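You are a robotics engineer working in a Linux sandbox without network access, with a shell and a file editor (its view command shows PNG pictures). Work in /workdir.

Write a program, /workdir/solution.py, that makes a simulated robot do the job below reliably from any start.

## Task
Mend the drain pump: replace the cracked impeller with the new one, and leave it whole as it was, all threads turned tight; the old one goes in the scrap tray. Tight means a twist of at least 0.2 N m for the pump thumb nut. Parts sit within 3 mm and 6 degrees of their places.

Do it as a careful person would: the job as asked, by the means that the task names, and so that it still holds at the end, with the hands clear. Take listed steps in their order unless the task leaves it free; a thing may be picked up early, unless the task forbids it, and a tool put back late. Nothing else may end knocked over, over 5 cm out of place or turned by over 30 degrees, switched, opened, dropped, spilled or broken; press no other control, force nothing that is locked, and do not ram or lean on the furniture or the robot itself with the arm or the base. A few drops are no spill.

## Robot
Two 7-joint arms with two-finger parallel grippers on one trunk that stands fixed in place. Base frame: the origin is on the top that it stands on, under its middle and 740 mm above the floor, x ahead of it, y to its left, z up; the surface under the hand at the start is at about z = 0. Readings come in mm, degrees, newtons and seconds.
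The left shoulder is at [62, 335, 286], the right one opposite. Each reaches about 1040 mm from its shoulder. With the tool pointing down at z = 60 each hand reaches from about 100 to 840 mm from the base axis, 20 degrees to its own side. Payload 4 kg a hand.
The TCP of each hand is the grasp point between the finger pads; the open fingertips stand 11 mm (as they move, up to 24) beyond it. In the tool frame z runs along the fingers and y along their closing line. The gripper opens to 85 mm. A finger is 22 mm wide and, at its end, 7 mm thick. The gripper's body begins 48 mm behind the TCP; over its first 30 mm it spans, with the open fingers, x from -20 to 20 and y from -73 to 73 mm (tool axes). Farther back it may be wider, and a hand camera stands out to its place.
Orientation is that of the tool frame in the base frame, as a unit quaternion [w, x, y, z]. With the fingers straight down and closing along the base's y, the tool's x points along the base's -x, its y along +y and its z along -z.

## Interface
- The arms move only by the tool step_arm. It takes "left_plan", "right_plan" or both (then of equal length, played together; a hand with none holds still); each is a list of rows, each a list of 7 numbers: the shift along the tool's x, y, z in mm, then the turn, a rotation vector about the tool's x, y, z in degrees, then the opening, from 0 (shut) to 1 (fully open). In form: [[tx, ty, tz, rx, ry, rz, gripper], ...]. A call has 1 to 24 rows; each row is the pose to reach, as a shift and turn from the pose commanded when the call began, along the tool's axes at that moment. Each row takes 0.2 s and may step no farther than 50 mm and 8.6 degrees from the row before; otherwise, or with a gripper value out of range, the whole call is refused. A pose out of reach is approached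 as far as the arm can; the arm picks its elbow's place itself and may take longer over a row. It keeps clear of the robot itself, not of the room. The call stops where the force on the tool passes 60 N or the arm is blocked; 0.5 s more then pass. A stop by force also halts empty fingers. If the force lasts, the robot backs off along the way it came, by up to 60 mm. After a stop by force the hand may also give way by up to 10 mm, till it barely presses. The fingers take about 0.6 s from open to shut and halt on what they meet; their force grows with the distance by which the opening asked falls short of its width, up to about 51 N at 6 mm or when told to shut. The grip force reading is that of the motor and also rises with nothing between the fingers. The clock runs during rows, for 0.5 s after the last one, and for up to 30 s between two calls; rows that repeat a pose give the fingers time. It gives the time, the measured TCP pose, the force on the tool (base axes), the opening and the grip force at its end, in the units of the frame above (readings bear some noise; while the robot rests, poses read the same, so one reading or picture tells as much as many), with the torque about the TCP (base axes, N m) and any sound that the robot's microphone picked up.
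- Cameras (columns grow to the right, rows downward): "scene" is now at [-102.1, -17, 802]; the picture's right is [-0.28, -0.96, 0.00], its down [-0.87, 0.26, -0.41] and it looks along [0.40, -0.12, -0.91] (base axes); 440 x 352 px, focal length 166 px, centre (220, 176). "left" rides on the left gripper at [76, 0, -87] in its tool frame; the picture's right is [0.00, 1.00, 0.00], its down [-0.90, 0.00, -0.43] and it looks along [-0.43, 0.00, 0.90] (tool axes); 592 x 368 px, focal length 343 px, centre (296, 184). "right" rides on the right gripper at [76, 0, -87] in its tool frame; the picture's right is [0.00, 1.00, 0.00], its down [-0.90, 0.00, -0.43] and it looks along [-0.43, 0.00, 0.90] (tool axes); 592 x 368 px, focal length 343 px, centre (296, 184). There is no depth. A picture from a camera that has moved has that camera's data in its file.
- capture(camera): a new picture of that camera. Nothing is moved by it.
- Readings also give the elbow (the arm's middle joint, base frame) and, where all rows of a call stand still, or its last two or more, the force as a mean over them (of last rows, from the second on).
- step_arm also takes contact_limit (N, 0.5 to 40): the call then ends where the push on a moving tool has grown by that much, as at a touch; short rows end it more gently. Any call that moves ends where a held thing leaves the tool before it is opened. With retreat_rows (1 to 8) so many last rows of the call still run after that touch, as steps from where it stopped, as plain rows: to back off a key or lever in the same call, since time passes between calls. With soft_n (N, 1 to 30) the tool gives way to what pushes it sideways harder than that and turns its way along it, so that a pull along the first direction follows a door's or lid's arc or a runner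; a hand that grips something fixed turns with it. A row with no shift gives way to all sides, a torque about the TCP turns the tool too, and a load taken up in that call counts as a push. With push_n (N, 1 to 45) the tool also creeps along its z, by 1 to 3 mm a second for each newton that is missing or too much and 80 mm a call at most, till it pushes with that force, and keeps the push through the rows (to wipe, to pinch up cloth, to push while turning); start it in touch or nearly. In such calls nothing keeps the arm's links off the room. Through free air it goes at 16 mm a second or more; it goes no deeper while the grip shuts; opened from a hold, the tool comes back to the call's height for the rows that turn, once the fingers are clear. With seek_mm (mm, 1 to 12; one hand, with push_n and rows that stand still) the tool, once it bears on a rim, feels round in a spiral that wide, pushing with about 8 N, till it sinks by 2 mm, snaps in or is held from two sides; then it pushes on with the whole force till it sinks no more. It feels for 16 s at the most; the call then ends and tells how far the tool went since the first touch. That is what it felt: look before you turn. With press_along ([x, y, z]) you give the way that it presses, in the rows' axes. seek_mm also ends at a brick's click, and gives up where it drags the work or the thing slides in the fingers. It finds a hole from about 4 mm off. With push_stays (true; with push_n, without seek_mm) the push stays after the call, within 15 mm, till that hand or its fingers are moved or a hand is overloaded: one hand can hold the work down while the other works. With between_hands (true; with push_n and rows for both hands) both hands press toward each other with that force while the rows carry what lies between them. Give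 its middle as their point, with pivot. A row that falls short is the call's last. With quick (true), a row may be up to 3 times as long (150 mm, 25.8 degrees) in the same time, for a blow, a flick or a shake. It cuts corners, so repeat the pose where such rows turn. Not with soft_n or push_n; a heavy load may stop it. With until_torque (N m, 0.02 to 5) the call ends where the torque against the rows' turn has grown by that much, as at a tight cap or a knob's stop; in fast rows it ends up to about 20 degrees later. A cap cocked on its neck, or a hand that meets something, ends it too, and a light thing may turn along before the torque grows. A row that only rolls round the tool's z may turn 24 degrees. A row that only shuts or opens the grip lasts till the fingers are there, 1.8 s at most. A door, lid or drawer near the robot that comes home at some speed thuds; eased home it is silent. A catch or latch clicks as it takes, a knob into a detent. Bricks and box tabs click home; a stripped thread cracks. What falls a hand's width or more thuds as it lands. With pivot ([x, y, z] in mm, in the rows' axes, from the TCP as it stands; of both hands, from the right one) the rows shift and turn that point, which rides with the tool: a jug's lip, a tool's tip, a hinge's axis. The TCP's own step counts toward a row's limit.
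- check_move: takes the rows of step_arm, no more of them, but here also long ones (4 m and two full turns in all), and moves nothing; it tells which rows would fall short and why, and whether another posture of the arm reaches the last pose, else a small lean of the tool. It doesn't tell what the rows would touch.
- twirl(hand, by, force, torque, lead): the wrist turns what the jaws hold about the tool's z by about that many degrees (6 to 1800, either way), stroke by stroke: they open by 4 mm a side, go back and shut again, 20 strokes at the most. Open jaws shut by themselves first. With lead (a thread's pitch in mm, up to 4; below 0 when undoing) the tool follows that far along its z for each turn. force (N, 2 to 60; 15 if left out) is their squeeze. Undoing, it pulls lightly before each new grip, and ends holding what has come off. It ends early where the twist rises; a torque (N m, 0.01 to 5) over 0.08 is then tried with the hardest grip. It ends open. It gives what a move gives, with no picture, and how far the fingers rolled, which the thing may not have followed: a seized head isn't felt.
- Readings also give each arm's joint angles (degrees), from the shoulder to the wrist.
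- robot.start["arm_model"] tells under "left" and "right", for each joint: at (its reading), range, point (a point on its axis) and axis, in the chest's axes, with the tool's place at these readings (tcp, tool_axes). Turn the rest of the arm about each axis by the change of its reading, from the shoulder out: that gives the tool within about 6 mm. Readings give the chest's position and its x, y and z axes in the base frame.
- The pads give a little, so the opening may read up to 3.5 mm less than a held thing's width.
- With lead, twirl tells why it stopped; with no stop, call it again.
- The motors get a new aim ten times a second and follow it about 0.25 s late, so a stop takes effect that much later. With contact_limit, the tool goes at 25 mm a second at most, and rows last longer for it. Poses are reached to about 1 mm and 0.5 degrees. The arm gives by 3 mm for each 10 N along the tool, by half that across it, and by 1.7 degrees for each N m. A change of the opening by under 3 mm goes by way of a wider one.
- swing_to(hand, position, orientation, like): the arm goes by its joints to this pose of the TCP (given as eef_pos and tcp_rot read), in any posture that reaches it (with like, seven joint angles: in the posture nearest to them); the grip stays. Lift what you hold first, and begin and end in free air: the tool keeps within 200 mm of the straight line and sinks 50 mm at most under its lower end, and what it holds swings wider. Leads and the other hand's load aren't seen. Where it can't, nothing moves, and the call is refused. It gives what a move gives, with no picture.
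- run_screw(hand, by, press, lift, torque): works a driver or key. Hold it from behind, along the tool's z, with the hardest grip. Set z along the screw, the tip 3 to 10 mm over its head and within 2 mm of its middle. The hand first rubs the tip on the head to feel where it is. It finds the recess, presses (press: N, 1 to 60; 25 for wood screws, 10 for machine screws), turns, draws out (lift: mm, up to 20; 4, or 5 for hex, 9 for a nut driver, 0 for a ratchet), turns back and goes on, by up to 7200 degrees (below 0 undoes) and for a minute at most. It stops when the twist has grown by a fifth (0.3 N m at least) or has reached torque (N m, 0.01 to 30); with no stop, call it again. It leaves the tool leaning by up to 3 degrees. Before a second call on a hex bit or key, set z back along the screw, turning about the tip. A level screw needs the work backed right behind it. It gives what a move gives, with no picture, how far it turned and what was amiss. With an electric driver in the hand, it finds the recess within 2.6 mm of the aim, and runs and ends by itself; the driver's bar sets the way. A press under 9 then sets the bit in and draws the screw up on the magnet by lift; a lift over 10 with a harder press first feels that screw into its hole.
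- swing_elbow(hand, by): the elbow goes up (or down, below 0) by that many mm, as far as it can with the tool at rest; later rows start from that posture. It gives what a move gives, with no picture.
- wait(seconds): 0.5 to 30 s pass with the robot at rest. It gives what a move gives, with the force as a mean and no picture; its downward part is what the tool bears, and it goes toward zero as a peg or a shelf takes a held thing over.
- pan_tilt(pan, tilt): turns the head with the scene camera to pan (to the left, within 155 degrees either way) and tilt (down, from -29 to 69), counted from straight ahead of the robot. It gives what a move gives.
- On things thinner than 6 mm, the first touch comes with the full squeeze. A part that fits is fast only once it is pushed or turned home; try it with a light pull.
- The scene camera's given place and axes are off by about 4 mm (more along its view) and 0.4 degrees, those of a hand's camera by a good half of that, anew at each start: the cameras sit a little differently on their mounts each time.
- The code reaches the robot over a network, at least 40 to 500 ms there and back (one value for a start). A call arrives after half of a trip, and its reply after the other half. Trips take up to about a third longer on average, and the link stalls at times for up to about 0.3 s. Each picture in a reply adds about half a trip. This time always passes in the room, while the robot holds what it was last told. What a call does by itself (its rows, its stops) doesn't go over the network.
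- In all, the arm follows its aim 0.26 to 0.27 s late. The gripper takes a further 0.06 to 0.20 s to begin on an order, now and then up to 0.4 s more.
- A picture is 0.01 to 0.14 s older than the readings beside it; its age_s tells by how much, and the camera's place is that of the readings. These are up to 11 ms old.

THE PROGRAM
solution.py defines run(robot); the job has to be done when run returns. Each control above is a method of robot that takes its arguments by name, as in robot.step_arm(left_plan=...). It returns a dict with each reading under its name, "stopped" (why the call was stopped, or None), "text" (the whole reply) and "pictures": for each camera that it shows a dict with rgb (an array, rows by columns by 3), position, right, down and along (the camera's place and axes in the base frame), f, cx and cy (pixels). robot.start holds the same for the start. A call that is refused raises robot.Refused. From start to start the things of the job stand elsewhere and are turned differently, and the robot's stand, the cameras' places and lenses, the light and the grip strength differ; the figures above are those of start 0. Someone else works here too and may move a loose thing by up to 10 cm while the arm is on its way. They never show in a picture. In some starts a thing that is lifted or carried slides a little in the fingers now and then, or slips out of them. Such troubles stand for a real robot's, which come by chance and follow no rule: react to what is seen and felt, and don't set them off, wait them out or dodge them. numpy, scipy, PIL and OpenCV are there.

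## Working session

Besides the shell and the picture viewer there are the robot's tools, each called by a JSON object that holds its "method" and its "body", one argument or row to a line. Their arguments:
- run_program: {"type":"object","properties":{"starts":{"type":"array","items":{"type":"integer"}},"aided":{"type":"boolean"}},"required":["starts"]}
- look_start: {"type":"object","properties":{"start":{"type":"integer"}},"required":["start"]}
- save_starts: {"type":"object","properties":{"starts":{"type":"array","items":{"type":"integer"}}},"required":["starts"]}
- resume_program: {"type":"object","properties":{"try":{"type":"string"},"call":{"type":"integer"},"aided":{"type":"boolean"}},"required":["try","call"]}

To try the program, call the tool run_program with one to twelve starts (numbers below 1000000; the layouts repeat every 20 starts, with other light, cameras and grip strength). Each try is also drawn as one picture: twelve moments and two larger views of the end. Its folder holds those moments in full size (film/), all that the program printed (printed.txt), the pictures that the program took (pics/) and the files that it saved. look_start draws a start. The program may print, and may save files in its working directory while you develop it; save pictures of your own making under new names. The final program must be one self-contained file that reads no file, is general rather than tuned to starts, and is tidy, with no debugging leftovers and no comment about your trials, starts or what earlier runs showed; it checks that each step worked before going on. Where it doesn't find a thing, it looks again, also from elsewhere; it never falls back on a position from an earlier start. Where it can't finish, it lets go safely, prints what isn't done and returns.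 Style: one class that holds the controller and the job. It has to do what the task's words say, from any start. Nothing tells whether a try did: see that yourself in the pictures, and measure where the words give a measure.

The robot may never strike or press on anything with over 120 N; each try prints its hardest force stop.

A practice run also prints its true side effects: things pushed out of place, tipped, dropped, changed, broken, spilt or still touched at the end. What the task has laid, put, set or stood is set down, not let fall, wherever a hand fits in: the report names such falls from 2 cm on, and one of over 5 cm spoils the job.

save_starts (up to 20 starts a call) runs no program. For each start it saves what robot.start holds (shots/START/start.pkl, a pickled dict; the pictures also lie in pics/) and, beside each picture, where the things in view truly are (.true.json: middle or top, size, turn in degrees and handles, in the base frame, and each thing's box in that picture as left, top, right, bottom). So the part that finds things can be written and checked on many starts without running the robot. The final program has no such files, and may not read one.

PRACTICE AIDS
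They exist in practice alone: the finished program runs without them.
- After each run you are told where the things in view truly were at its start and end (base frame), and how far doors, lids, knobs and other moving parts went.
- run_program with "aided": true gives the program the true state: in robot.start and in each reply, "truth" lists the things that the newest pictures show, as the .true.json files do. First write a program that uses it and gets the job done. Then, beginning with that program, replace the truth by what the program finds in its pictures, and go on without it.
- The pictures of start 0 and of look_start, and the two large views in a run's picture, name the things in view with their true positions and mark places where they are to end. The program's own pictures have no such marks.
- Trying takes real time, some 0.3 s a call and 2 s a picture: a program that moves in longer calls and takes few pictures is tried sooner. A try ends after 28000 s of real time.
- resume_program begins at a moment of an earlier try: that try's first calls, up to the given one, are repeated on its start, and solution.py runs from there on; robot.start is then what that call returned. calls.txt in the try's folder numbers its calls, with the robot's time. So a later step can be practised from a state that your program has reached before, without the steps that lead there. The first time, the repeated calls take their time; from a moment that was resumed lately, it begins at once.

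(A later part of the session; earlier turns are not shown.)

```bash
cd /workdir/runs/022_start4 && cat printed.txt | cut -c1-200; cut -c1-260 log.txt | head -230
```

```text
467 s #299 Trouble: the first nut has fallen over
807 s #495 Trouble: the first nut slipped out of the fingers
824 s #507 Trouble: no hand can take the first nut as it lies
840 s #516 Trouble: no hand can take the first nut as it lies
854 s #525 Trouble: no hand can take the first nut as it lies
867 s #534 Trouble: no hand can take the first nut as it lies
867 s #534 first nut False
872 s #536 Trouble: the left hand did not get where it was sent (None)
873 s #538 Trouble: the left hand did not get where it was sent (None)
875 s #540 Trouble: the left hand did not get where it was sent (None)
877 s #542 Trouble: the left hand did not get where it was sent (None)
878 s #544 Trouble: the left hand did not get where it was sent (None)
914 s #571 Trouble: the left hand did not get where it was sent (stopped in row 19 (left hand): the arm was blocked; the commanded pose is now the measured one)
928 s #579 Trouble: the left hand did not get where it was sent (stopped in row 19 (left hand): the arm was blocked (upper arm on something outside); the commanded pose is now the measured one)
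940 s #586 Trouble: the left hand did not get where it was sent (stopped in row 19 (left hand): the arm was blocked (upper arm on something outside); the commanded pose is now the measured one)
952 s #593 Trouble: the left hand did not get where it was sent (stopped in row 19 (left hand): the arm was blocked (upper arm on something outside); the commanded pose is now the measured one)
966 s #600 Trouble: the left hand did not get where it was sent (stopped in row 19 (left hand): the arm was blocked; the commanded pose is now the measured one)
966 s #600 second nut False
1003 s #627 Trouble: no hand can take the cracked impeller as it lies
1022 s #636 Trouble: no hand can take the cracked impeller as it lies
1041 s #645 Trouble: no hand can take the cracked impeller as it lies
1060 s #654 Trouble: no hand can take the cracked impeller as it lies
1079 s #663 Trouble: no hand can take the cracked impeller as it lies
1079 s #663 cracked impeller False
1087 s #665 Trouble: the left hand did not get where it was sent (stopped in row 12 (left hand): the arm was blocked (upper arm on something outside); the commanded pose is now the measured one)
1089 s #667 Trouble: the left hand did not get where it was sent (stopped in row 3 (left hand): the arm was blocked (upper arm on something outside); the commanded pose is now the measured one)
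1091 s #669 Trouble: the left hand did not get where it was sent (stopped in row 3 (left hand): the arm was blocked (upper arm on something outside); the commanded pose is now the measured one)
1093 s #671 Trouble: the left hand did not get where it was sent (stopped in row 3 (left hand): the arm was blocked (upper arm on something outside); the commanded pose is now the measured one)
1095 s #673 Trouble: the left hand did not get where it was sent (stopped in row 3 (left hand): the arm was blocked (upper arm on something outside); the commanded pose is now the measured one)
1110 s #676 END real 483 s, cpu 65 s, pics 83 calls 676
 445.3  DROP first nut (330, 60) 0
 445.3  STEP () #284
 445.3  > pick first nut left #284
 451.4    lower short -3.7 (305.6 -125.3 98.8 y120.3 l0.3)
 452.4    pic 1 spot first nut True met 0.90 of 1 [] (303.4 -123.9 0.0 y-149.9 l0.0) TRUE [303.0, -124.0] z0.0 yaw 66.0 tilt 0 0.1s
 454.8    lower short 1.3 (301.8 -123.4 61.3 y120.3 l0.1)
 454.8    pic 2 spot first nut False met 0.01 of 1 [] (303.4 -123.9 0.0 y-149.9 l0.0) TRUE [313.0, -26.0] z-7.0 yaw 86.0 tilt 69 0.1s
 454.8    > find first nut left #291
 466.9      pic 5 examine first nut True met 0.77 of 20 [0.65 0.5  0.44 0.38] (319.1 -15.0 8.2 y-125.0 l67.8) lean 68 TRUE [312.0, -25.0] z-8.0 yaw 92.0 tilt 70 1.8s
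 466.9  !!!! Trouble: the first nut has fallen over
 466.9  > free_the_hand left #299
 469.7  > stand_up first nut left #300
 469.7    > find first nut left #300
 480.8      pic 8 examine first nut True met 0.68 of 48 [0.68 0.58 0.55 0.53] (318.7 -15.1 6.5 y-123.7 l66.5) lean 67 TRUE [312.0, -25.0] z-8.0 yaw 92.0 tilt 70 4.6s
 480.8    free place first nut [312. -72.]
 480.8    plan first nut ('left', '(306.0 -33.8 27.4 y55.7 l20.0)', 'camz -0.34', 25.6, '(384.0 -213.0 0.0 y-58.4 l0.0)') 0.8s
 497.3    lower short 1.1 (305.4 -33.4 28.5 y55.5 l20.0)
 498.5    pic 9 hold 0 first nut  no fit [-13.42  -0.7   28.23] (318.7 -15.1 6.5 y-123.7 l66.5) TRUE [311.0, -25.0] z-7.0 yaw 92.0 tilt 70 0.0s
 500.2    > put 0 left #314
 512.0      pic 10 hold 2 first nut  no fit [-13.42  -0.7   28.23] (383.4 -212.7 8.3 y-58.5 l0.3) TRUE [383.0, -213.0] z9.0 yaw 134.0 tilt 3 0.0s
 514.6      #323 step_arm {'contact_limit': 5.0} [378.0, -204.7, 28.6] F [-0.5, -0.8, 1.0] T 0.01 gap 24.8 q [35, 59, -34, 115, -25, -40, 45] elb [359, 131, 508] ["stopped in row 7 (left hand): the force on the tool changed by as much as was asked; the command
 516.5      lower short 11.4 (378.0 -204.7 28.6 y119.7 l46.4)
 519.1    > find first nut left #325
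 532.7      pic 13 examine first nut True met 0.76 of 4 [0.75 0.51 0.5 ] (383.3 -213.1 0.0 y-0.0 l0.0) lean 0 TRUE [384.0, -214.0] z0.0 yaw 134.0 tilt 0 0.6s
 532.7  > pick first nut left #333
 540.9    pic 14 spot first nut True met 0.90 of 1 [] (383.6 -213.5 0.0 y-0.0 l0.0) TRUE [384.0, -214.0] z0.0 yaw 134.0 tilt 0 0.1s
 543.6    lower short -1.3 (384.2 -212.1 58.7 y120.0 l0.2)
 543.6    pic 15 spot first nut True met 0.82 of 2 [0.82] (383.7 -213.5 0.0 y-0.0 l0.0) TRUE [384.0, -214.0] z0.0 yaw 134.0 tilt 0 0.1s
 549.9    pic 16 hold 0 first nut  met 0.70 of 1 [] [-0.73 -0.02 32.9 ] (383.9 -213.3 0.0 y0.0 l0.0) TRUE [384.0, -214.0] z0.0 yaw 134.0 tilt 0 0.0s
 554.9  #349 step_arm {} [331.1, 60.0, 161.4] F [-0.1, -0.1, 0.5] T -0.03 gap 49.8 q [75, 24, 40, 112, -19, 51, 35] elb [110, 166, 669] ['heard: thud']
 555.9  > free_the_hand left #349
 556.9  STEP () #350
 556.9  > stand_up first nut left #350
 556.9    > find first nut left #350
 568.4      pic 19 examine first nut True met 0.74 of 4 [0.7  0.7  0.66] (308.8 -28.5 27.2 y0.0 l2.0) lean 178 TRUE [308.0, -30.0] z0.0 yaw -111.0 tilt 180 0.6s
 568.4    free place first nut [312. -72.]
 568.4    plan first nut ('left', '(301.5 -38.2 43.4 y53.0 l35.0)', 'camz -0.57', 15.4, '(384.0 -213.0 12.3 y152.6 l88.0)') 3.9s
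 586.1    pic 20 hold 0 first nut  no fit [ 0.3  -0.15 19.69] (308.8 -28.5 27.2 y0.0 l2.0) TRUE [308.0, -29.0] z0.0 yaw -110.0 tilt 179 0.0s
 587.9    > put 0 left #368
 601.9      pic 21 hold 2 first nut  no fit [ 0.3  -0.15 19.69] (385.3 -212.5 20.0 y152.7 l87.9) TRUE [398.0, -220.0] z4.0 yaw 60.0 tilt 90 0.0s
 604.4      #378 step_arm {'contact_limit': 5.0} [369.4, -204.7, 22.9] F [0.0, -0.3, 0.7] T 0.0 gap 14.9 q [77, 58, -1, 111, -55, -49, 12] elb [150, -15, 507] ["stopped in row 7 (left hand): the force on the tool changed by as much as was asked; the commanded 
 606.3      lower short 11.5 (369.4 -204.7 22.9 y149.9 l55.1)
 608.9    > find first nut left #380
 622.3      #388 swing_elbow {'hand': 'left', 'by': 150} [385.6, -212.4, 259.1] F [0.3, -0.1, -0.3] T 0.01 gap 85.3 q [29, 72, -108, 62, -98, -99, 175] elb [414, 149, 428] 
 623.2      pic 24 examine first nut True met 0.70 of 16 [0.69 0.67 0.63 0.42] (386.2 -214.7 15.0 y-31.8 l89.2) lean 89 TRUE [396.0, -221.0] z-3.0 yaw 59.0 tilt 90 1.7s
 623.2    free place first nut [312. -72.]
 623.2    plan first nut ('left', '(398.7 -222.4 28.5 y148.2 l20.0)', 'camz 0.34', 25.6, '(384.0 -213.0 5.0 y-30.1 l39.2)') 0.7s
 628.1    #391 swing_elbow {'hand': 'left', 'by': 150} [399.8, -221.2, 155.1] F [0.6, 1.0, 0.6] T 0.0 gap 85.3 q [38, 53, -53, 76, -118, -63, 111] elb [328, 133, 542] 
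 634.1    lower short -1.8 (398.3 -222.6 76.7 y148.2 l19.8)
 640.5    lower short 1.5 (399.0 -223.0 30.0 y148.2 l20.0)
 641.6    pic 25 hold 0 first nut  no fit [-19.27  -0.38   8.96] (386.2 -214.7 15.0 y-31.8 l89.2) TRUE [396.0, -221.0] z-3.0 yaw 59.0 tilt 90 0.0s
 643.4    > put 0 left #399
 653.0      pic 26 hold 2 first nut  no fit [-19.27  -0.38   8.96] (384.6 -212.8 12.5 y-30.4 l39.1) TRUE [393.0, -218.0] z0.0 yaw 131.0 tilt 40 0.0s
 654.8      #407 step_arm {'contact_limit': 5.0} [382.6, -212.2, 27.8] F [-0.7, 0.0, 0.9] T -0.03 gap 25.1 q [63, 72, -24, 109, -45, -85, 18] elb [246, -24, 422] ["stopped in row 6 (left hand): the force on the tool changed by as much as was asked; the command
 656.6      lower short 13.6 (382.6 -212.2 27.8 y150.7 l70.0)
 659.4    > find first nut left #409
 665.4      #413 swing_elbow {'hand': 'left', 'by': 150} [380.3, -215.8, 258.0] F [-0.7, 0.6, -0.3] T 0.0 gap 85.3 q [54, 36, -11, 67, -172, -62, 175] elb [213, 131, 627] 
 676.2      #419 swing_elbow {'hand': 'left', 'by': 150} [385.4, -213.1, 260.4] F [-0.6, -1.3, 0.0] T 0.03 gap 85.3 q [29, 72, -108, 62, -97, -99, 175] elb [417, 152, 424] 
 677.1      pic 29 examine first nut True met 0.70 of 16 [0.52 0.41 0.41 0.37] (393.6 -217.0 15.8 y-25.7 l87.6) lean 88 TRUE [404.0, -222.0] z-3.0 yaw 66.0 tilt 90 1.6s
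 677.1    free place first nut [312. -72.]
 677.1    plan first nut ('left', '(401.8 -220.9 31.4 y154.3 l35.0)', 'camz 0.57', 25.6, '(384.0 -213.0 6.3 y-30.0 l52.6)') 0.8s
 682.6    #422 swing_elbow {'hand': 'left', 'by': 150} [401.1, -220.2, 154.4] F [-0.2, 1.0, 0.3] T 0.0 gap 85.3 q [40, 52, -54, 90, -94, -62, 82] elb [318, 126, 549] 
 696.5    pic 30 hold 0 first nut  no fit [-16.22  -0.42   7.32] (393.6 -217.0 15.8 y-25.7 l87.6) TRUE [404.0, -223.0] z-3.0 yaw 65.0 tilt 90 0.0s
 698.2    > put 0 left #431
 701.6      #434 swing_elbow {'hand': 'left', 'by': 150} [383.9, -212.2, 152.0] F [-0.4, -0.4, 1.2] T -0.02 gap 25.3 q [68, 51, -17, 115, -54, -70, 21] elb [192, 29, 555] 
 709.1      pic 31 hold 2 first nut  no fit [-16.22  -0.42   7.32] (385.4 -212.0 13.7 y-30.1 l52.7) TRUE [395.0, -218.0] z-2.0 yaw 126.0 tilt 55 0.0s
 711.8      #441 step_arm {'contact_limit': 5.0} [381.8, -212.1, 26.8] F [-0.4, 1.1, 0.9] T -0.01 gap 25.3 q [70, 69, -13, 110, -48, -78, 10] elb [197, -38, 436] ["stopped in row 5 (left hand): the force on the tool changed by as much as was asked; the command
 713.4      lower short 14.8 (381.8 -212.1 26.8 y150.0 l70.5)
 716.2    > find first nut left #443
 730.0      #451 swing_elbow {'hand': 'left', 'by': 150} [384.4, -213.3, 259.9] F [-0.1, 0.4, 0.3] T -0.02 gap 85.2 q [29, 72, -109, 63, -97, -99, 175] elb [415, 152, 421] 
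 730.9      pic 34 examine first nut True met 0.67 of 16 [0.54 0.43 0.37 0.32] (389.9 -214.7 13.7 y-30.1 l87.4) lean 87 TRUE [400.0, -221.0] z-3.0 yaw 61.0 tilt 90 1.6s
 730.9    free place first nut [312. -72.]
 730.9    plan first nut ('left', '(400.5 -220.9 34.3 y149.9 l20.0)', 'camz 0.34', 25.6, '(384.0 -213.0 4.8 y-29.8 l37.4)') 0.7s
 735.8    #454 swing_elbow {'hand': 'left', 'by': 150} [400.0, -220.3, 154.4] F [0.5, 0.7, -1.0] T -0.03 gap 85.2 q [38, 54, -55, 76, -116, -65, 109] elb [332, 132, 539] 
 749.5    pic 35 hold 0 first nut  no fit [-19.55   1.45  15.72] (389.9 -214.7 13.7 y-30.1 l87.4) TRUE [402.0, -220.0] z-3.0 yaw 65.0 tilt 89 0.0s
 751.2    > put 0 left #463
 760.9      lower short -1.2 (378.2 -208.9 35.4 y150.1 l69.8)
 760.9      pic 36 hold 2 first nut  no fit [-19.55   1.45  15.72] (384.5 -214.0 11.6 y-29.9 l37.4) TRUE [393.0, -217.0] z2.0 yaw 135.0 tilt 39 0.0s
 761.9      #470 step_arm {'contact_limit': 5.0} [377.3, -206.9, 28.9] F [-0.8, -0.4, 0.8] T 0.0 gap 25.4 q [62, 72, -25, 110, -44, -86, 18] elb [251, -21, 421] ["stopped in row 7 (left hand): the force on the tool changed by as much as was asked; the commande
 763.8      lower short 12.3 (377.3 -206.9 28.9 y150.1 l69.8)
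 766.6    > find first nut left #472
 772.6      #476 swing_elbow {'hand': 'left', 'by': 150} [383.9, -215.5, 262.9] F [-0.7, 0.8, 0.2] T 0.01 gap 85.1 q [51, 37, -16, 66, -168, -64, 173] elb [222, 136, 622] 
 783.5      #482 swing_elbow {'hand': 'left', 'by': 150} [385.4, -212.4, 260.9] F [0.4, -0.1, -0.1] T 0.0 gap 85.1 q [30, 74, -113, 61, -93, -103, 175] elb [417, 139, 411] 
 784.4      pic 39 examine first nut True met 0.68 of 16 [0.52 0.42 0.39 0.38] (394.2 -215.0 16.2 y-28.1 l88.1) lean 88 TRUE [404.0, -221.0] z-3.0 yaw 63.0 tilt 90 1.7s
 784.4    free place first nut [312. -72.]
 784.4    plan first nut ('left', '(400.7 -218.4 34.0 y151.9 l35.0)', 'camz 0.57', 25.6, '(384.0 -213.0 6.3 y-29.9 l53.1)') 0.8s
 790.2    #485 swing_elbow {'hand': 'left', 'by': 150} [399.7, -218.8, 154.4] F [-0.2, -0.2, -1.9] T -0.01 gap 85.1 q [34, 59, -68, 91, -86, -71, 82] elb [360, 137, 508] 
 803.5    pic 40 hold 0 first nut  no fit [-16.79   1.64   9.55] (394.2 -215.0 16.2 y-28.1 l88.1) TRUE [406.0, -219.0] z-3.0 yaw 64.0 tilt 90 0.0s
 805.2    > put 0 left #494
 806.6  !!!! Trouble: the first nut slipped out of the fingers
 806.6  > free_the_hand left #495
 808.6  > stand_up first nut left #497
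 808.6    > find first nut left #497
 812.0      #500 swing_elbow {'hand': 'left', 'by': 150} [393.3, -214.7, 262.5] F [-0.4, -0.1, 0.3] T 0.0 gap 85.1 q [46, 39, -26, 65, -160, -65, 168] elb [250, 148, 617] 
 823.2      #506 swing_elbow {'hand': 'left', 'by': 150} [393.3, -212.2, 260.5] F [-0.4, 0.0, 0.0] T -0.01 gap 85.1 q [30, 74, -114, 61, -92, -103, 175] elb [417, 140, 406] 
 824.1      pic 43 examine first nut True met 0.71 of 48 [0.7  0.65 0.51 0.49] (446.4 -275.4 7.3 y-152.9 l66.2) lean 66 TRUE [436.0, -282.0] z-8.0 yaw 69.0 tilt 70 4.7s
 824.1    free place first nut [312. -72.]
 824.1    plan first nut None 0.3s
 824.1  !!!! Trouble: no hand can take the first nut as it lies
 824.1  > free_the_hand left #507
 830.0  > stand_up first nut left #508
 830.0    > find first nut left #508
 838.1      #514 swing_elbow {'hand': 'left', 'by': 150} [394.3, -249.3, 258.7] F [0.4, -0.4, 0.2] T -0.03 gap 85.1 q [35, 72, -108, 53, -93, -100, 175] elb [393, 114, 421] 
 839.8      pic 46 examine first nut True met 0.65 of 24 [0.58 0.45 0.42 0.42] (446.5 -275.2 7.0 y-149.1 l67.8) lean 68 TRUE [436.0, -282.0] z-8.0 yaw 69.0 tilt 70 2.4s
 839.8    free place first nut [312. -72.]
 839.8    plan first nut None 0.3s
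 839.8  !!!! Trouble: no hand can take the first nut as it lies
 839.8  > free_the_hand left #516
 843.5  > stand_up first nut left #517
 843.5    > find first nut left #517
 851.7      #523 swing_elbow {'hand': 'left', 'by': 150} [393.9, -249.2, 258.7] F [0.1, -0.1, 0.7] T -0.01 gap 85.1 q [36, 74, -112, 53, -89, -102, 176] elb [396, 107, 408] 
 853.5      pic 49 examine first nut True met 0.62 of 24 [0.51 0.49 0.45 0.43] (446.6 -274.9 6.1 y-148.7 l68.2) lean 68 TRUE [436.0, -282.0] z-8.0 yaw 69.0 tilt 70 2.5s
 853.5    free place first nut [312. -72.]
 853.5    plan first nut None 0.3s
 853.5  !!!! Trouble: no hand can take the first nut as it lies
 853.5  > free_the_hand left #525
 857.2  > stand_up first nut left #526
 857.2    > find first nut left #526
 865.3      #532 swing_elbow {'hand': 'left', 'by': 150} [393.6, -249.4, 260.9] F [0.4, -0.2, 0.1] T -0.03 gap 85.1 q [35, 73, -111, 53, -90, -102, 175] elb [397, 111, 413] 
 867.0      pic 52 examine first nut True met 0.67 of 24 [0.55 0.42 0.42 0.4 ] (446.7 -274.8 6.7 y-148.9 l68.2) lean 68 TRUE [436.0, -282.0] z-8.0 yaw 69.0 tilt 70 2.5s
 867.0    free place first nut [312. -72.]
 867.0    plan first nut None 0.3s
 867.0  !!!! Trouble: no hand can take the first nut as it lies
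 867.0  !!!! first nut False
 867.0  STEP () #534
 867.0  > free_the_hand left #534
 870.7  DROP new impeller (300, 120) 0
 870.7  STEP () #535
 870.7  > pick new impeller left #535
 871.5  !!!! Trouble: the left hand did not get where it was sent (None)
 871.5  > free_the_hand left #536
 872.3  > pick new impeller left #537
 873.1  !!!! Trouble: the left hand did not get where it was sent (None)
 873.1  > free_the_hand left #538
 874.0  > pick new impeller left #539
 875.0  !!!! Trouble: the left hand did not get where it was sent (None)
 875.0  > free_the_hand left #540
 875.8  > pick new impeller left #541
 876.6  !!!! Trouble: the left hand did not get where it was sent (None)
 876.6  > free_the_hand left #542
 877.4  > pick new impeller left #543
 878.2  !!!! Trouble: the left hand did not get where it was sent (None)
 878.2  STEP () #544
 878.2  > free_the_hand left #544
 879.0  DROP second nut (300, 0) 0
 879.0  STEP () #545
 879.0  > pick second nut left #545
 881.2    #547 swing_elbow {'hand': 'left', 'by': 150} [256.5, -12.1, 152.3] F [1.1, 1.0, -0.6] T 0.0 gap 85.1 q [15, 46, -75, 108, -131, -67, 131] elb [351, 263, 579] 
 887.1    pic 53 spot second nut True met 0.93 of 1 [] (255.2 -10.9 0.0 y-149.7 l0.0) TRUE [255.0, -11.0] z0.0 yaw 29.0 tilt 0 0.1s
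 889.8    pic 54 spot second nut True met 0.81 of 1 [] (255.0 -10.9 0.0 y-149.7 l0.0) TRUE [255.0, -11.0] z0.0 yaw 29.0 tilt 0 0.1s
 894.6    lower short 1.3 (254.5 -11.3 33.8 y120.4 l0.4)
 895.6    pic 55 hold 0 second nut  met 0.59 of 1 [] [ 0.36 -0.15 33.7 ] (254.8 -11.3 -0.0 y-149.7 l0.0) TRUE [255.0, -11.0] z0.0 yaw 29.0 tilt 0 0.0s
 899.8  #562 step_arm {} [302.7, -1.6, 163.4] F [0.3, -0.1, -0.6] T 0.0 gap 50.5 q [10, 47, -76, 104, -131, -70, 139] elb [366, 290, 576] ['heard: thud']
 901.0  > free_the_hand left #562
 902.0  STEP () #563
 902.0  > stand_up second nut left #563
 902.0    > find second nut left #563
 904.4      #566 swing_elbow {'hand': 'left', 'by': 150} [301.6, -3.4, 258.2] F [0.5, -1.2, 0.6] T 0.01 gap 85.2 q [5, 15, -60, 109, -160, -50, 162] elb [166, 329, 695] 
 910.0      #571 step_arm {} [305.2, -2.1, 263.7] F [-1.3, -1.3, 0.0] T 0.03 gap 85.2 q [-7, 51, -103, 105, -128, -76, 175] elb [382, 383, 555] ['the left upper arm leant on something, up to 86 N', 'hardest press of base, trunk or arm so far: 80 N', 'stops so 
 914.4  !!!! Trouble: the left hand did not get where it was sent (stopped in row 19 (left hand): the arm was blocked; the commanded pose is now the measured one)
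 914.4  > free_the_hand left #571
 914.4    #572 step_arm {} [304.3, -2.3, 263.8] F [0.0, -0.5, -0.2] T -0.03 gap 85.2 q [-7, 51, -103, 105, -128, -76, 175] elb [381, 385, 555] ['the left upper arm leant on something, up to 18 N', 'hardest press of base, trunk or arm so far: 80 N', 'stops so f
 915.2  > stand_up second nut left #572
 915.2    > find second nut left #572
 915.2      #573 step_arm {} [306.7, -1.3, 259.6] F [0.2, -1.0, -0.3] T 0.03 gap 85.2 q [-6, 38, -93, 108, -130, -67, 132] elb [309, 368, 623] ['the left upper arm leant on something, up to 16 N', 'hardest press of base, trunk or arm so far: 80 N', 'stops so f
 917.0      #574 swing_elbow {'hand': 'left', 'by': 150} [306.5, -1.2, 259.7] F [0.7, 0.3, -0.1] T 0.0 gap 85.2 q [10, 13, -51, 109, -165, -49, 167] elb [149, 320, 700] ['hardest press of base, trunk or arm so far: 80 N', 'stops so far: 1']
 919.4      #575 step_arm {} [302.0, -3.4, 260.3] F [-0.2, 0.5, -0.4] T 0.0 gap 85.2 q [10, 12, -51, 109, -166, -49, 167] elb [143, 322, 700] ['hardest press of base, trunk or arm so far: 80 N', 'stops so far: 1']
 921.0      #577 step_arm {} [302.7, -3.0, 260.3] F [0.2, -0.9, -0.2] T -0.02 gap 85.2 q [39, 20, -35, 97, -152, -71, 71] elb [175, 247, 684] ['hardest press of base, trunk or arm so far: 80 N', 'stops so far: 1']
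 923.9      #579 step_arm {} [304.7, -2.0, 262.1] F [0.1, 0.3, 0.8] T -0.02 gap 85.2 q [-8, 51, -102, 105, -129, -75, 176] elb [378, 385, 559] ['the left upper arm leant on something, up to 26 N', 'hardest press of base, trunk or arm so far: 80 N', 'stops so f
 928.2  !!!! Trouble: the left hand did not get where it was sent (stopped in row 19 (left hand): the arm was blocked (upper arm on something outside); the commanded pose is now the measured one)
 928.2  > free_the_hand left #579
 928.2    #580 step_arm {} [304.6, -1.5, 261.8] F [-0.3, -0.3, 0.5] T -0.01 gap 85.2 q [-8, 50, -102, 105, -129, -75, 176] elb [374, 387, 557] ['the left upper arm leant on something, up to 4 N', 'hardest press of base, trunk or arm so far: 80 N', 'stops so fa
 929.0  > stand_up second nut left #580
 929.0    > find second nut left #580
 929.0      #581 step_arm {} [303.0, -3.3, 260.0] F [0.1, 0.1, -0.2] T -0.03 gap 85.2 q [-5, 36, -92, 108, -131, -66, 133] elb [304, 364, 627] ['hardest press of base, trunk or arm so far: 80 N', 'stops so far: 2']
 930.8      #582 swing_elbow {'hand': 'left', 'by': 150} [302.9, -2.7, 260.1] F [-0.2, 0.0, -0.4] T 0.0 gap 85.2 q [4, 15, -60, 109, -161, -50, 162] elb [161, 330, 694] ['hardest press of base, trunk or arm so far: 80 N', 'stops so far: 2']
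 932.9      #584 step_arm {} [303.5, -2.1, 259.0] F [0.0, -0.4, -0.7] T 0.02 gap 85.2 q [36, 21, -39, 97, -151, -72, 70] elb [181, 250, 678] ['hardest press of base, trunk or arm so far: 80 N', 'stops so far: 2']
 935.8      #586 step_arm {} [302.5, -2.5, 262.9] F [-1.4, -1.3, 0.2] T 0.02 gap 85.2 q [-8, 51, -102, 105, -129, -74, 176] elb [377, 387, 558] ['the left upper arm leant on something, up to 25 N', 'hardest press of base, trunk or arm so far: 80 N', 'stops so 
 940.1  !!!! Trouble: the left hand did not get where it was sent (stopped in row 19 (left hand): the arm was blocked (upper arm on something outside); the commanded pose is now the measured one)
 940.1  > free_the_hand left #586
 940.1    #587 step_arm {} [303.5, -1.4, 262.8] F [0.0, -1.5, 0.4] T 0.0 gap 85.2 q [-8, 50, -102, 105, -129, -74, 176] elb [377, 388, 561] ['the left upper arm leant on something, up to 13 N', 'hardest press of base, trunk or arm so far: 80 N', 'stops so far:
 940.9  > stand_up second nut left #587
 940.9    > find second nut left #587
 940.9      #588 step_arm {} [302.9, -4.4, 260.4] F [0.9, -0.6, 0.9] T 0.01 gap 85.2 q [-6, 37, -93, 109, -131, -66, 133] elb [305, 366, 628] ['hardest press of base, trunk or arm so far: 80 N', 'stops so far: 3']
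 942.7      #589 swing_elbow {'hand': 'left', 'by': 150} [302.8, -4.2, 260.1] F [-0.2, -0.1, 0.7] T 0.0 gap 85.2 q [5, 15, -60, 109, -161, -50, 162] elb [165, 331, 695] ['hardest press of base, trunk or arm so far: 80 N', 'stops so far: 3']
 944.8      #591 step_arm {} [303.1, -2.1, 260.5] F [-0.2, 0.0, -0.5] T -0.03 gap 85.2 q [36, 21, -39, 97, -151, -72, 70] elb [182, 250, 682] ['hardest press of base, trunk or arm so far: 80 N', 'stops so far: 3']
 947.7      #593 step_arm {} [304.7, -1.4, 260.5] F [-0.1, 0.1, -0.3] T -0.01 gap 85.2 q [-8, 51, -102, 105, -129, -75, 176] elb [380, 386, 557] ['the left upper arm leant on something, up to 28 N', 'hardest press of base, trunk or arm so far: 80 N', 'stops so
 952.0  !!!! Trouble: the left hand did not get where it was sent (stopped in row 19 (left hand): the arm was blocked (upper arm on something outside); the commanded pose is now the measured one)
 952.0  > free_the_hand left #593
 952.0    #594 step_arm {} [304.4, -1.4, 260.3] F [-0.3, 0.1, -0.1] T 0.01 gap 85.2 q [-7, 51, -102, 105, -129, -75, 176] elb [376, 385, 559] ['hardest press of base, trunk or arm so far: 80 N', 'stops so far: 4']
 952.9  > stand_up second nut left #594
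 952.9    > find second nut left #594
 952.9      #595 step_arm {} [302.9, -3.1, 259.1] F [-0.3, 0.1, -0.5] T -0.02 gap 85.2 q [-5, 37, -93, 109, -131, -66, 133] elb [304, 366, 626] ['hardest press of base, trunk or arm so far: 80 N', 'stops so far: 4']
 955.5      #596 swing_elbow {'hand': 'left', 'by': 150} [302.8, -3.0, 259.2] F [-0.1, 0.4, -1.1] T 0.0 gap 85.2 q [24, 10, -34, 109, -172, -48, 173] elb [124, 308, 705] ['hardest press of base, trunk or arm so far: 80 N', 'stops so far: 4']
 958.5      #598 step_arm {} [303.0, -3.4, 259.4] F [-0.4, 0.3, -0.3] T -0.01 gap 85.2 q [51, 18, -19, 98, -158, -68, 77] elb [144, 235, 690] ['hardest press of base, trunk or arm so far: 80 N', 'stops so far: 4']
 961.4      #600 step_arm {} [305.5, -0.9, 263.1] F [0.3, 0.4, 0.0] T -0.02 gap 85.2 q [-8, 50, -102, 105, -130, -74, 176] elb [372, 387, 557] ['the left upper arm leant on something, up to 36 N', 'hardest press of base, trunk or arm so far: 80 N', 'stops so f
 966.0  !!!! Trouble: the left hand did not get where it was sent (stopped in row 19 (left hand): the arm was blocked; the commanded pose is now the measured one)
 966.0  !!!! second nut False
 966.0  STEP () #600
 966.0  > free_the_hand left #600
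 966.0    #601 step_arm {} [306.2, -0.2, 263.1] F [-0.6, 0.3, -0.5] T -0.02 gap 85.2 q [-8, 50, -102, 105, -130, -74, 176] elb [375, 386, 561] ['the left upper arm leant on something, up to 13 N', 'hardest press of base, trunk or arm so far: 80 N', 'stops so f
 966.8  DROP cracked impeller (330, -60) 0
 966.8  STEP () #601
 966.8  > pick cracked impeller left #601
 966.8    #602 step_arm {} [151.7, -115.3, 160.4] F [-0.1, 0.4, 0.0] T -0.01 gap 85.2 q [37, 58, -83, 96, -122, -81, 157] elb [346, 126, 514] ['the left upper arm leant on something, up to 6 N', 'hardest press of base, trunk or arm so far: 80 N', 'stops so far
 968.7    #603 swing_elbow {'hand': 'left', 'by': 150} [152.2, -115.2, 160.8] F [-0.2, 0.4, -1.1] T -0.02 gap 85.2 q [45, 40, -54, 96, -144, -63, 175] elb [255, 147, 612] ['hardest press of base, trunk or arm so far: 80 N', 'stops so far: 5']
 970.6    #604 step_arm {} [148.5, -118.0, 158.0] F [-0.1, -0.5, -0.7] T -0.02 gap 85.2 q [46, 41, -55, 96, -143, -63, 174] elb [259, 142, 606] ['hardest press of base, trunk or arm so far: 80 N', 'stops so far: 5']
 971.4    #605 step_arm {} [148.2, -118.1, 158.1] F [-0.1, -0.1, -0.2] T 0.0 gap 35.5 q [45, 41, -55, 96, -143, -63, 173] elb [256, 144, 606] ['hardest press of base, trunk or arm so far: 80 N', 'stops so far: 5']
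 972.6    pic 66 spot pump True met 0.73 of 3 [0.64 0.49] (149.5 -119.2 0.0 y-60.2 l0.0) TRUE [150.0, -119.0] z0.0 yaw -60.0 tilt 0 0.3s
 972.6    pic 66 fitted cracked impeller met 0.75 of 3 [0.74 0.55] (-0.1 -0.1 60.2 y-0.0 l0.0) TRUE [149.0, -119.0] z60.0 yaw -60.0 tilt 0
 972.6    #607 step_arm {'contact_limit': 8} [148.3, -121.6, 111.8] F [-0.3, 0.0, -0.5] T 0.03 gap 35.2 q [44, 48, -59, 99, -133, -61, 166] elb [287, 120, 571] ['hardest press of base, trunk or arm so far: 80 N', 'stops so far: 5']
 975.6    lower short -2.2 (148.3 -121.6 111.8 y74.9 l0.1)
 975.6    pic 67 spot pump True met 0.58 of 3 [0.44 0.39] (149.8 -118.9 0.0 y-60.2 l0.0) TRUE [150.0, -119.0] z0.0 yaw -60.0 tilt 0 0.3s
 975.6    pic 67 fitted cracked impeller met 0.59 of 3 [0.59 0.45] (-0.2 -0.2 60.1 y0.3 l0.0) TRUE [149.0, -119.0] z60.0 yaw -60.0 tilt 0
 975.6    #609 step_arm {} [150.5, -120.0, 111.6] F [0.2, 0.0, -0.4] T 0.02 gap 35.7 q [44, 49, -59, 99, -133, -62, 166] elb [294, 118, 568] ['hardest press of base, trunk or arm so far: 80 N', 'stops so far: 5']
 977.2    #610 step_arm {} [149.6, -119.2, 110.5] F [1.1, -0.3, -0.8] T 0.0 gap 35.7 q [44, 48, -59, 99, -133, -61, 165] elb [287, 122, 568] ['hardest press of base, trunk or arm so far: 80 N', 'stops so far: 5']
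 978.0    #611 step_arm {'contact_limit': 5.0} [149.2, -117.7, 88.0] F [-0.3, 0.1, 0.4] T -0.02 gap 35.3 q [45, 50, -58, 101, -130, -58, 164] elb [289, 110, 560] ['hardest press of base, trunk or arm so far: 80 N', 'stops so far: 5']
 980.2    lower short -1.5 (149.2 -117.7 88.0 y74.8 l0.1)
 980.2    #612 step_arm {} [149.5, -118.6, 88.6] F [0.4, -2.8, 0.7] T 0.0 gap 24.7 q [45, 50, -58, 101, -130, -58, 164] elb [289, 110, 560] ['hardest press of base, trunk or arm so far: 80 N', 'stops so far: 5']
 981.2    pic 68 hold 2 cracked impeller  met 0.61 of 4 [0.58 0.52 0.52] [-0.    0.02 28.22] (149.5 -118.7 60.4 y-60.2 l0.2) TRUE [149.0, -119.0] z60.0 yaw -60.0 tilt 0 0.2s
 981.2    #614 step_arm {} [148.4, -117.8, 117.8] F [0.4, -0.4, 0.2] T -0.03 gap 24.7 q [44, 48, -59, 99, -134, -61, 166] elb [287, 122, 574] ['hardest press of base, trunk or arm so far: 80 N', 'stops so far: 5']
 983.1  #615 step_arm {} [148.6, -118.1, 157.4] F [0.0, 0.0, 0.3] T 0.0 gap 24.7 q [41, 46, -66, 96, -135, -68, 167] elb [294, 136, 580] ['hardest press of base, trunk or arm so far: 80 N', 'stops so far: 5']
 984.1  #616 step_arm {} [262.8, -82.0, 158.1] F [0.0, -0.2, 0.1] T -0.02 gap 24.7 q [23, 55, -78, 96, -125, -77, 174] elb [374, 207, 534] ['hardest press of base, trunk or arm so far: 80 N', 'stops so far: 5']
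 985.5  #617 step_arm {} [329.6, -58.7, 158.9] F [-0.5, -0.7, -0.3] T 0.02 gap 50.2 q [16, 69, -95, 93, -112, -93, 176] elb [440, 236, 441] ['heard: thud', 'hardest press of base, trunk or arm so far: 80 N', 'stops so far: 5']
 986.5  > free_the_hand left #617
 986.5    #618 step_arm {} [329.8, -59.5, 159.0] F [-0.4, 0.6, -0.1] T 0.0 gap 55.7 q [16, 69, -94, 92, -112, -93, 176] elb [439, 237, 447] ['hardest press of base, trunk or arm so far: 80 N', 'stops so far: 5']
 987.5  STEP () #618
 987.5  > stand_up cracked impeller left #618
 987.5    > find cracked impeller left #618
 987.5      #619 step_arm {} [329.8, -59.5, 158.9] F [0.9, 1.2, -0.3] T 0.02 gap 85.4 q [16, 69, -94, 92, -112, -93, 176] elb [439, 237, 447] ['hardest press of base, trunk or arm so far: 80 N', 'stops so far: 5']
```

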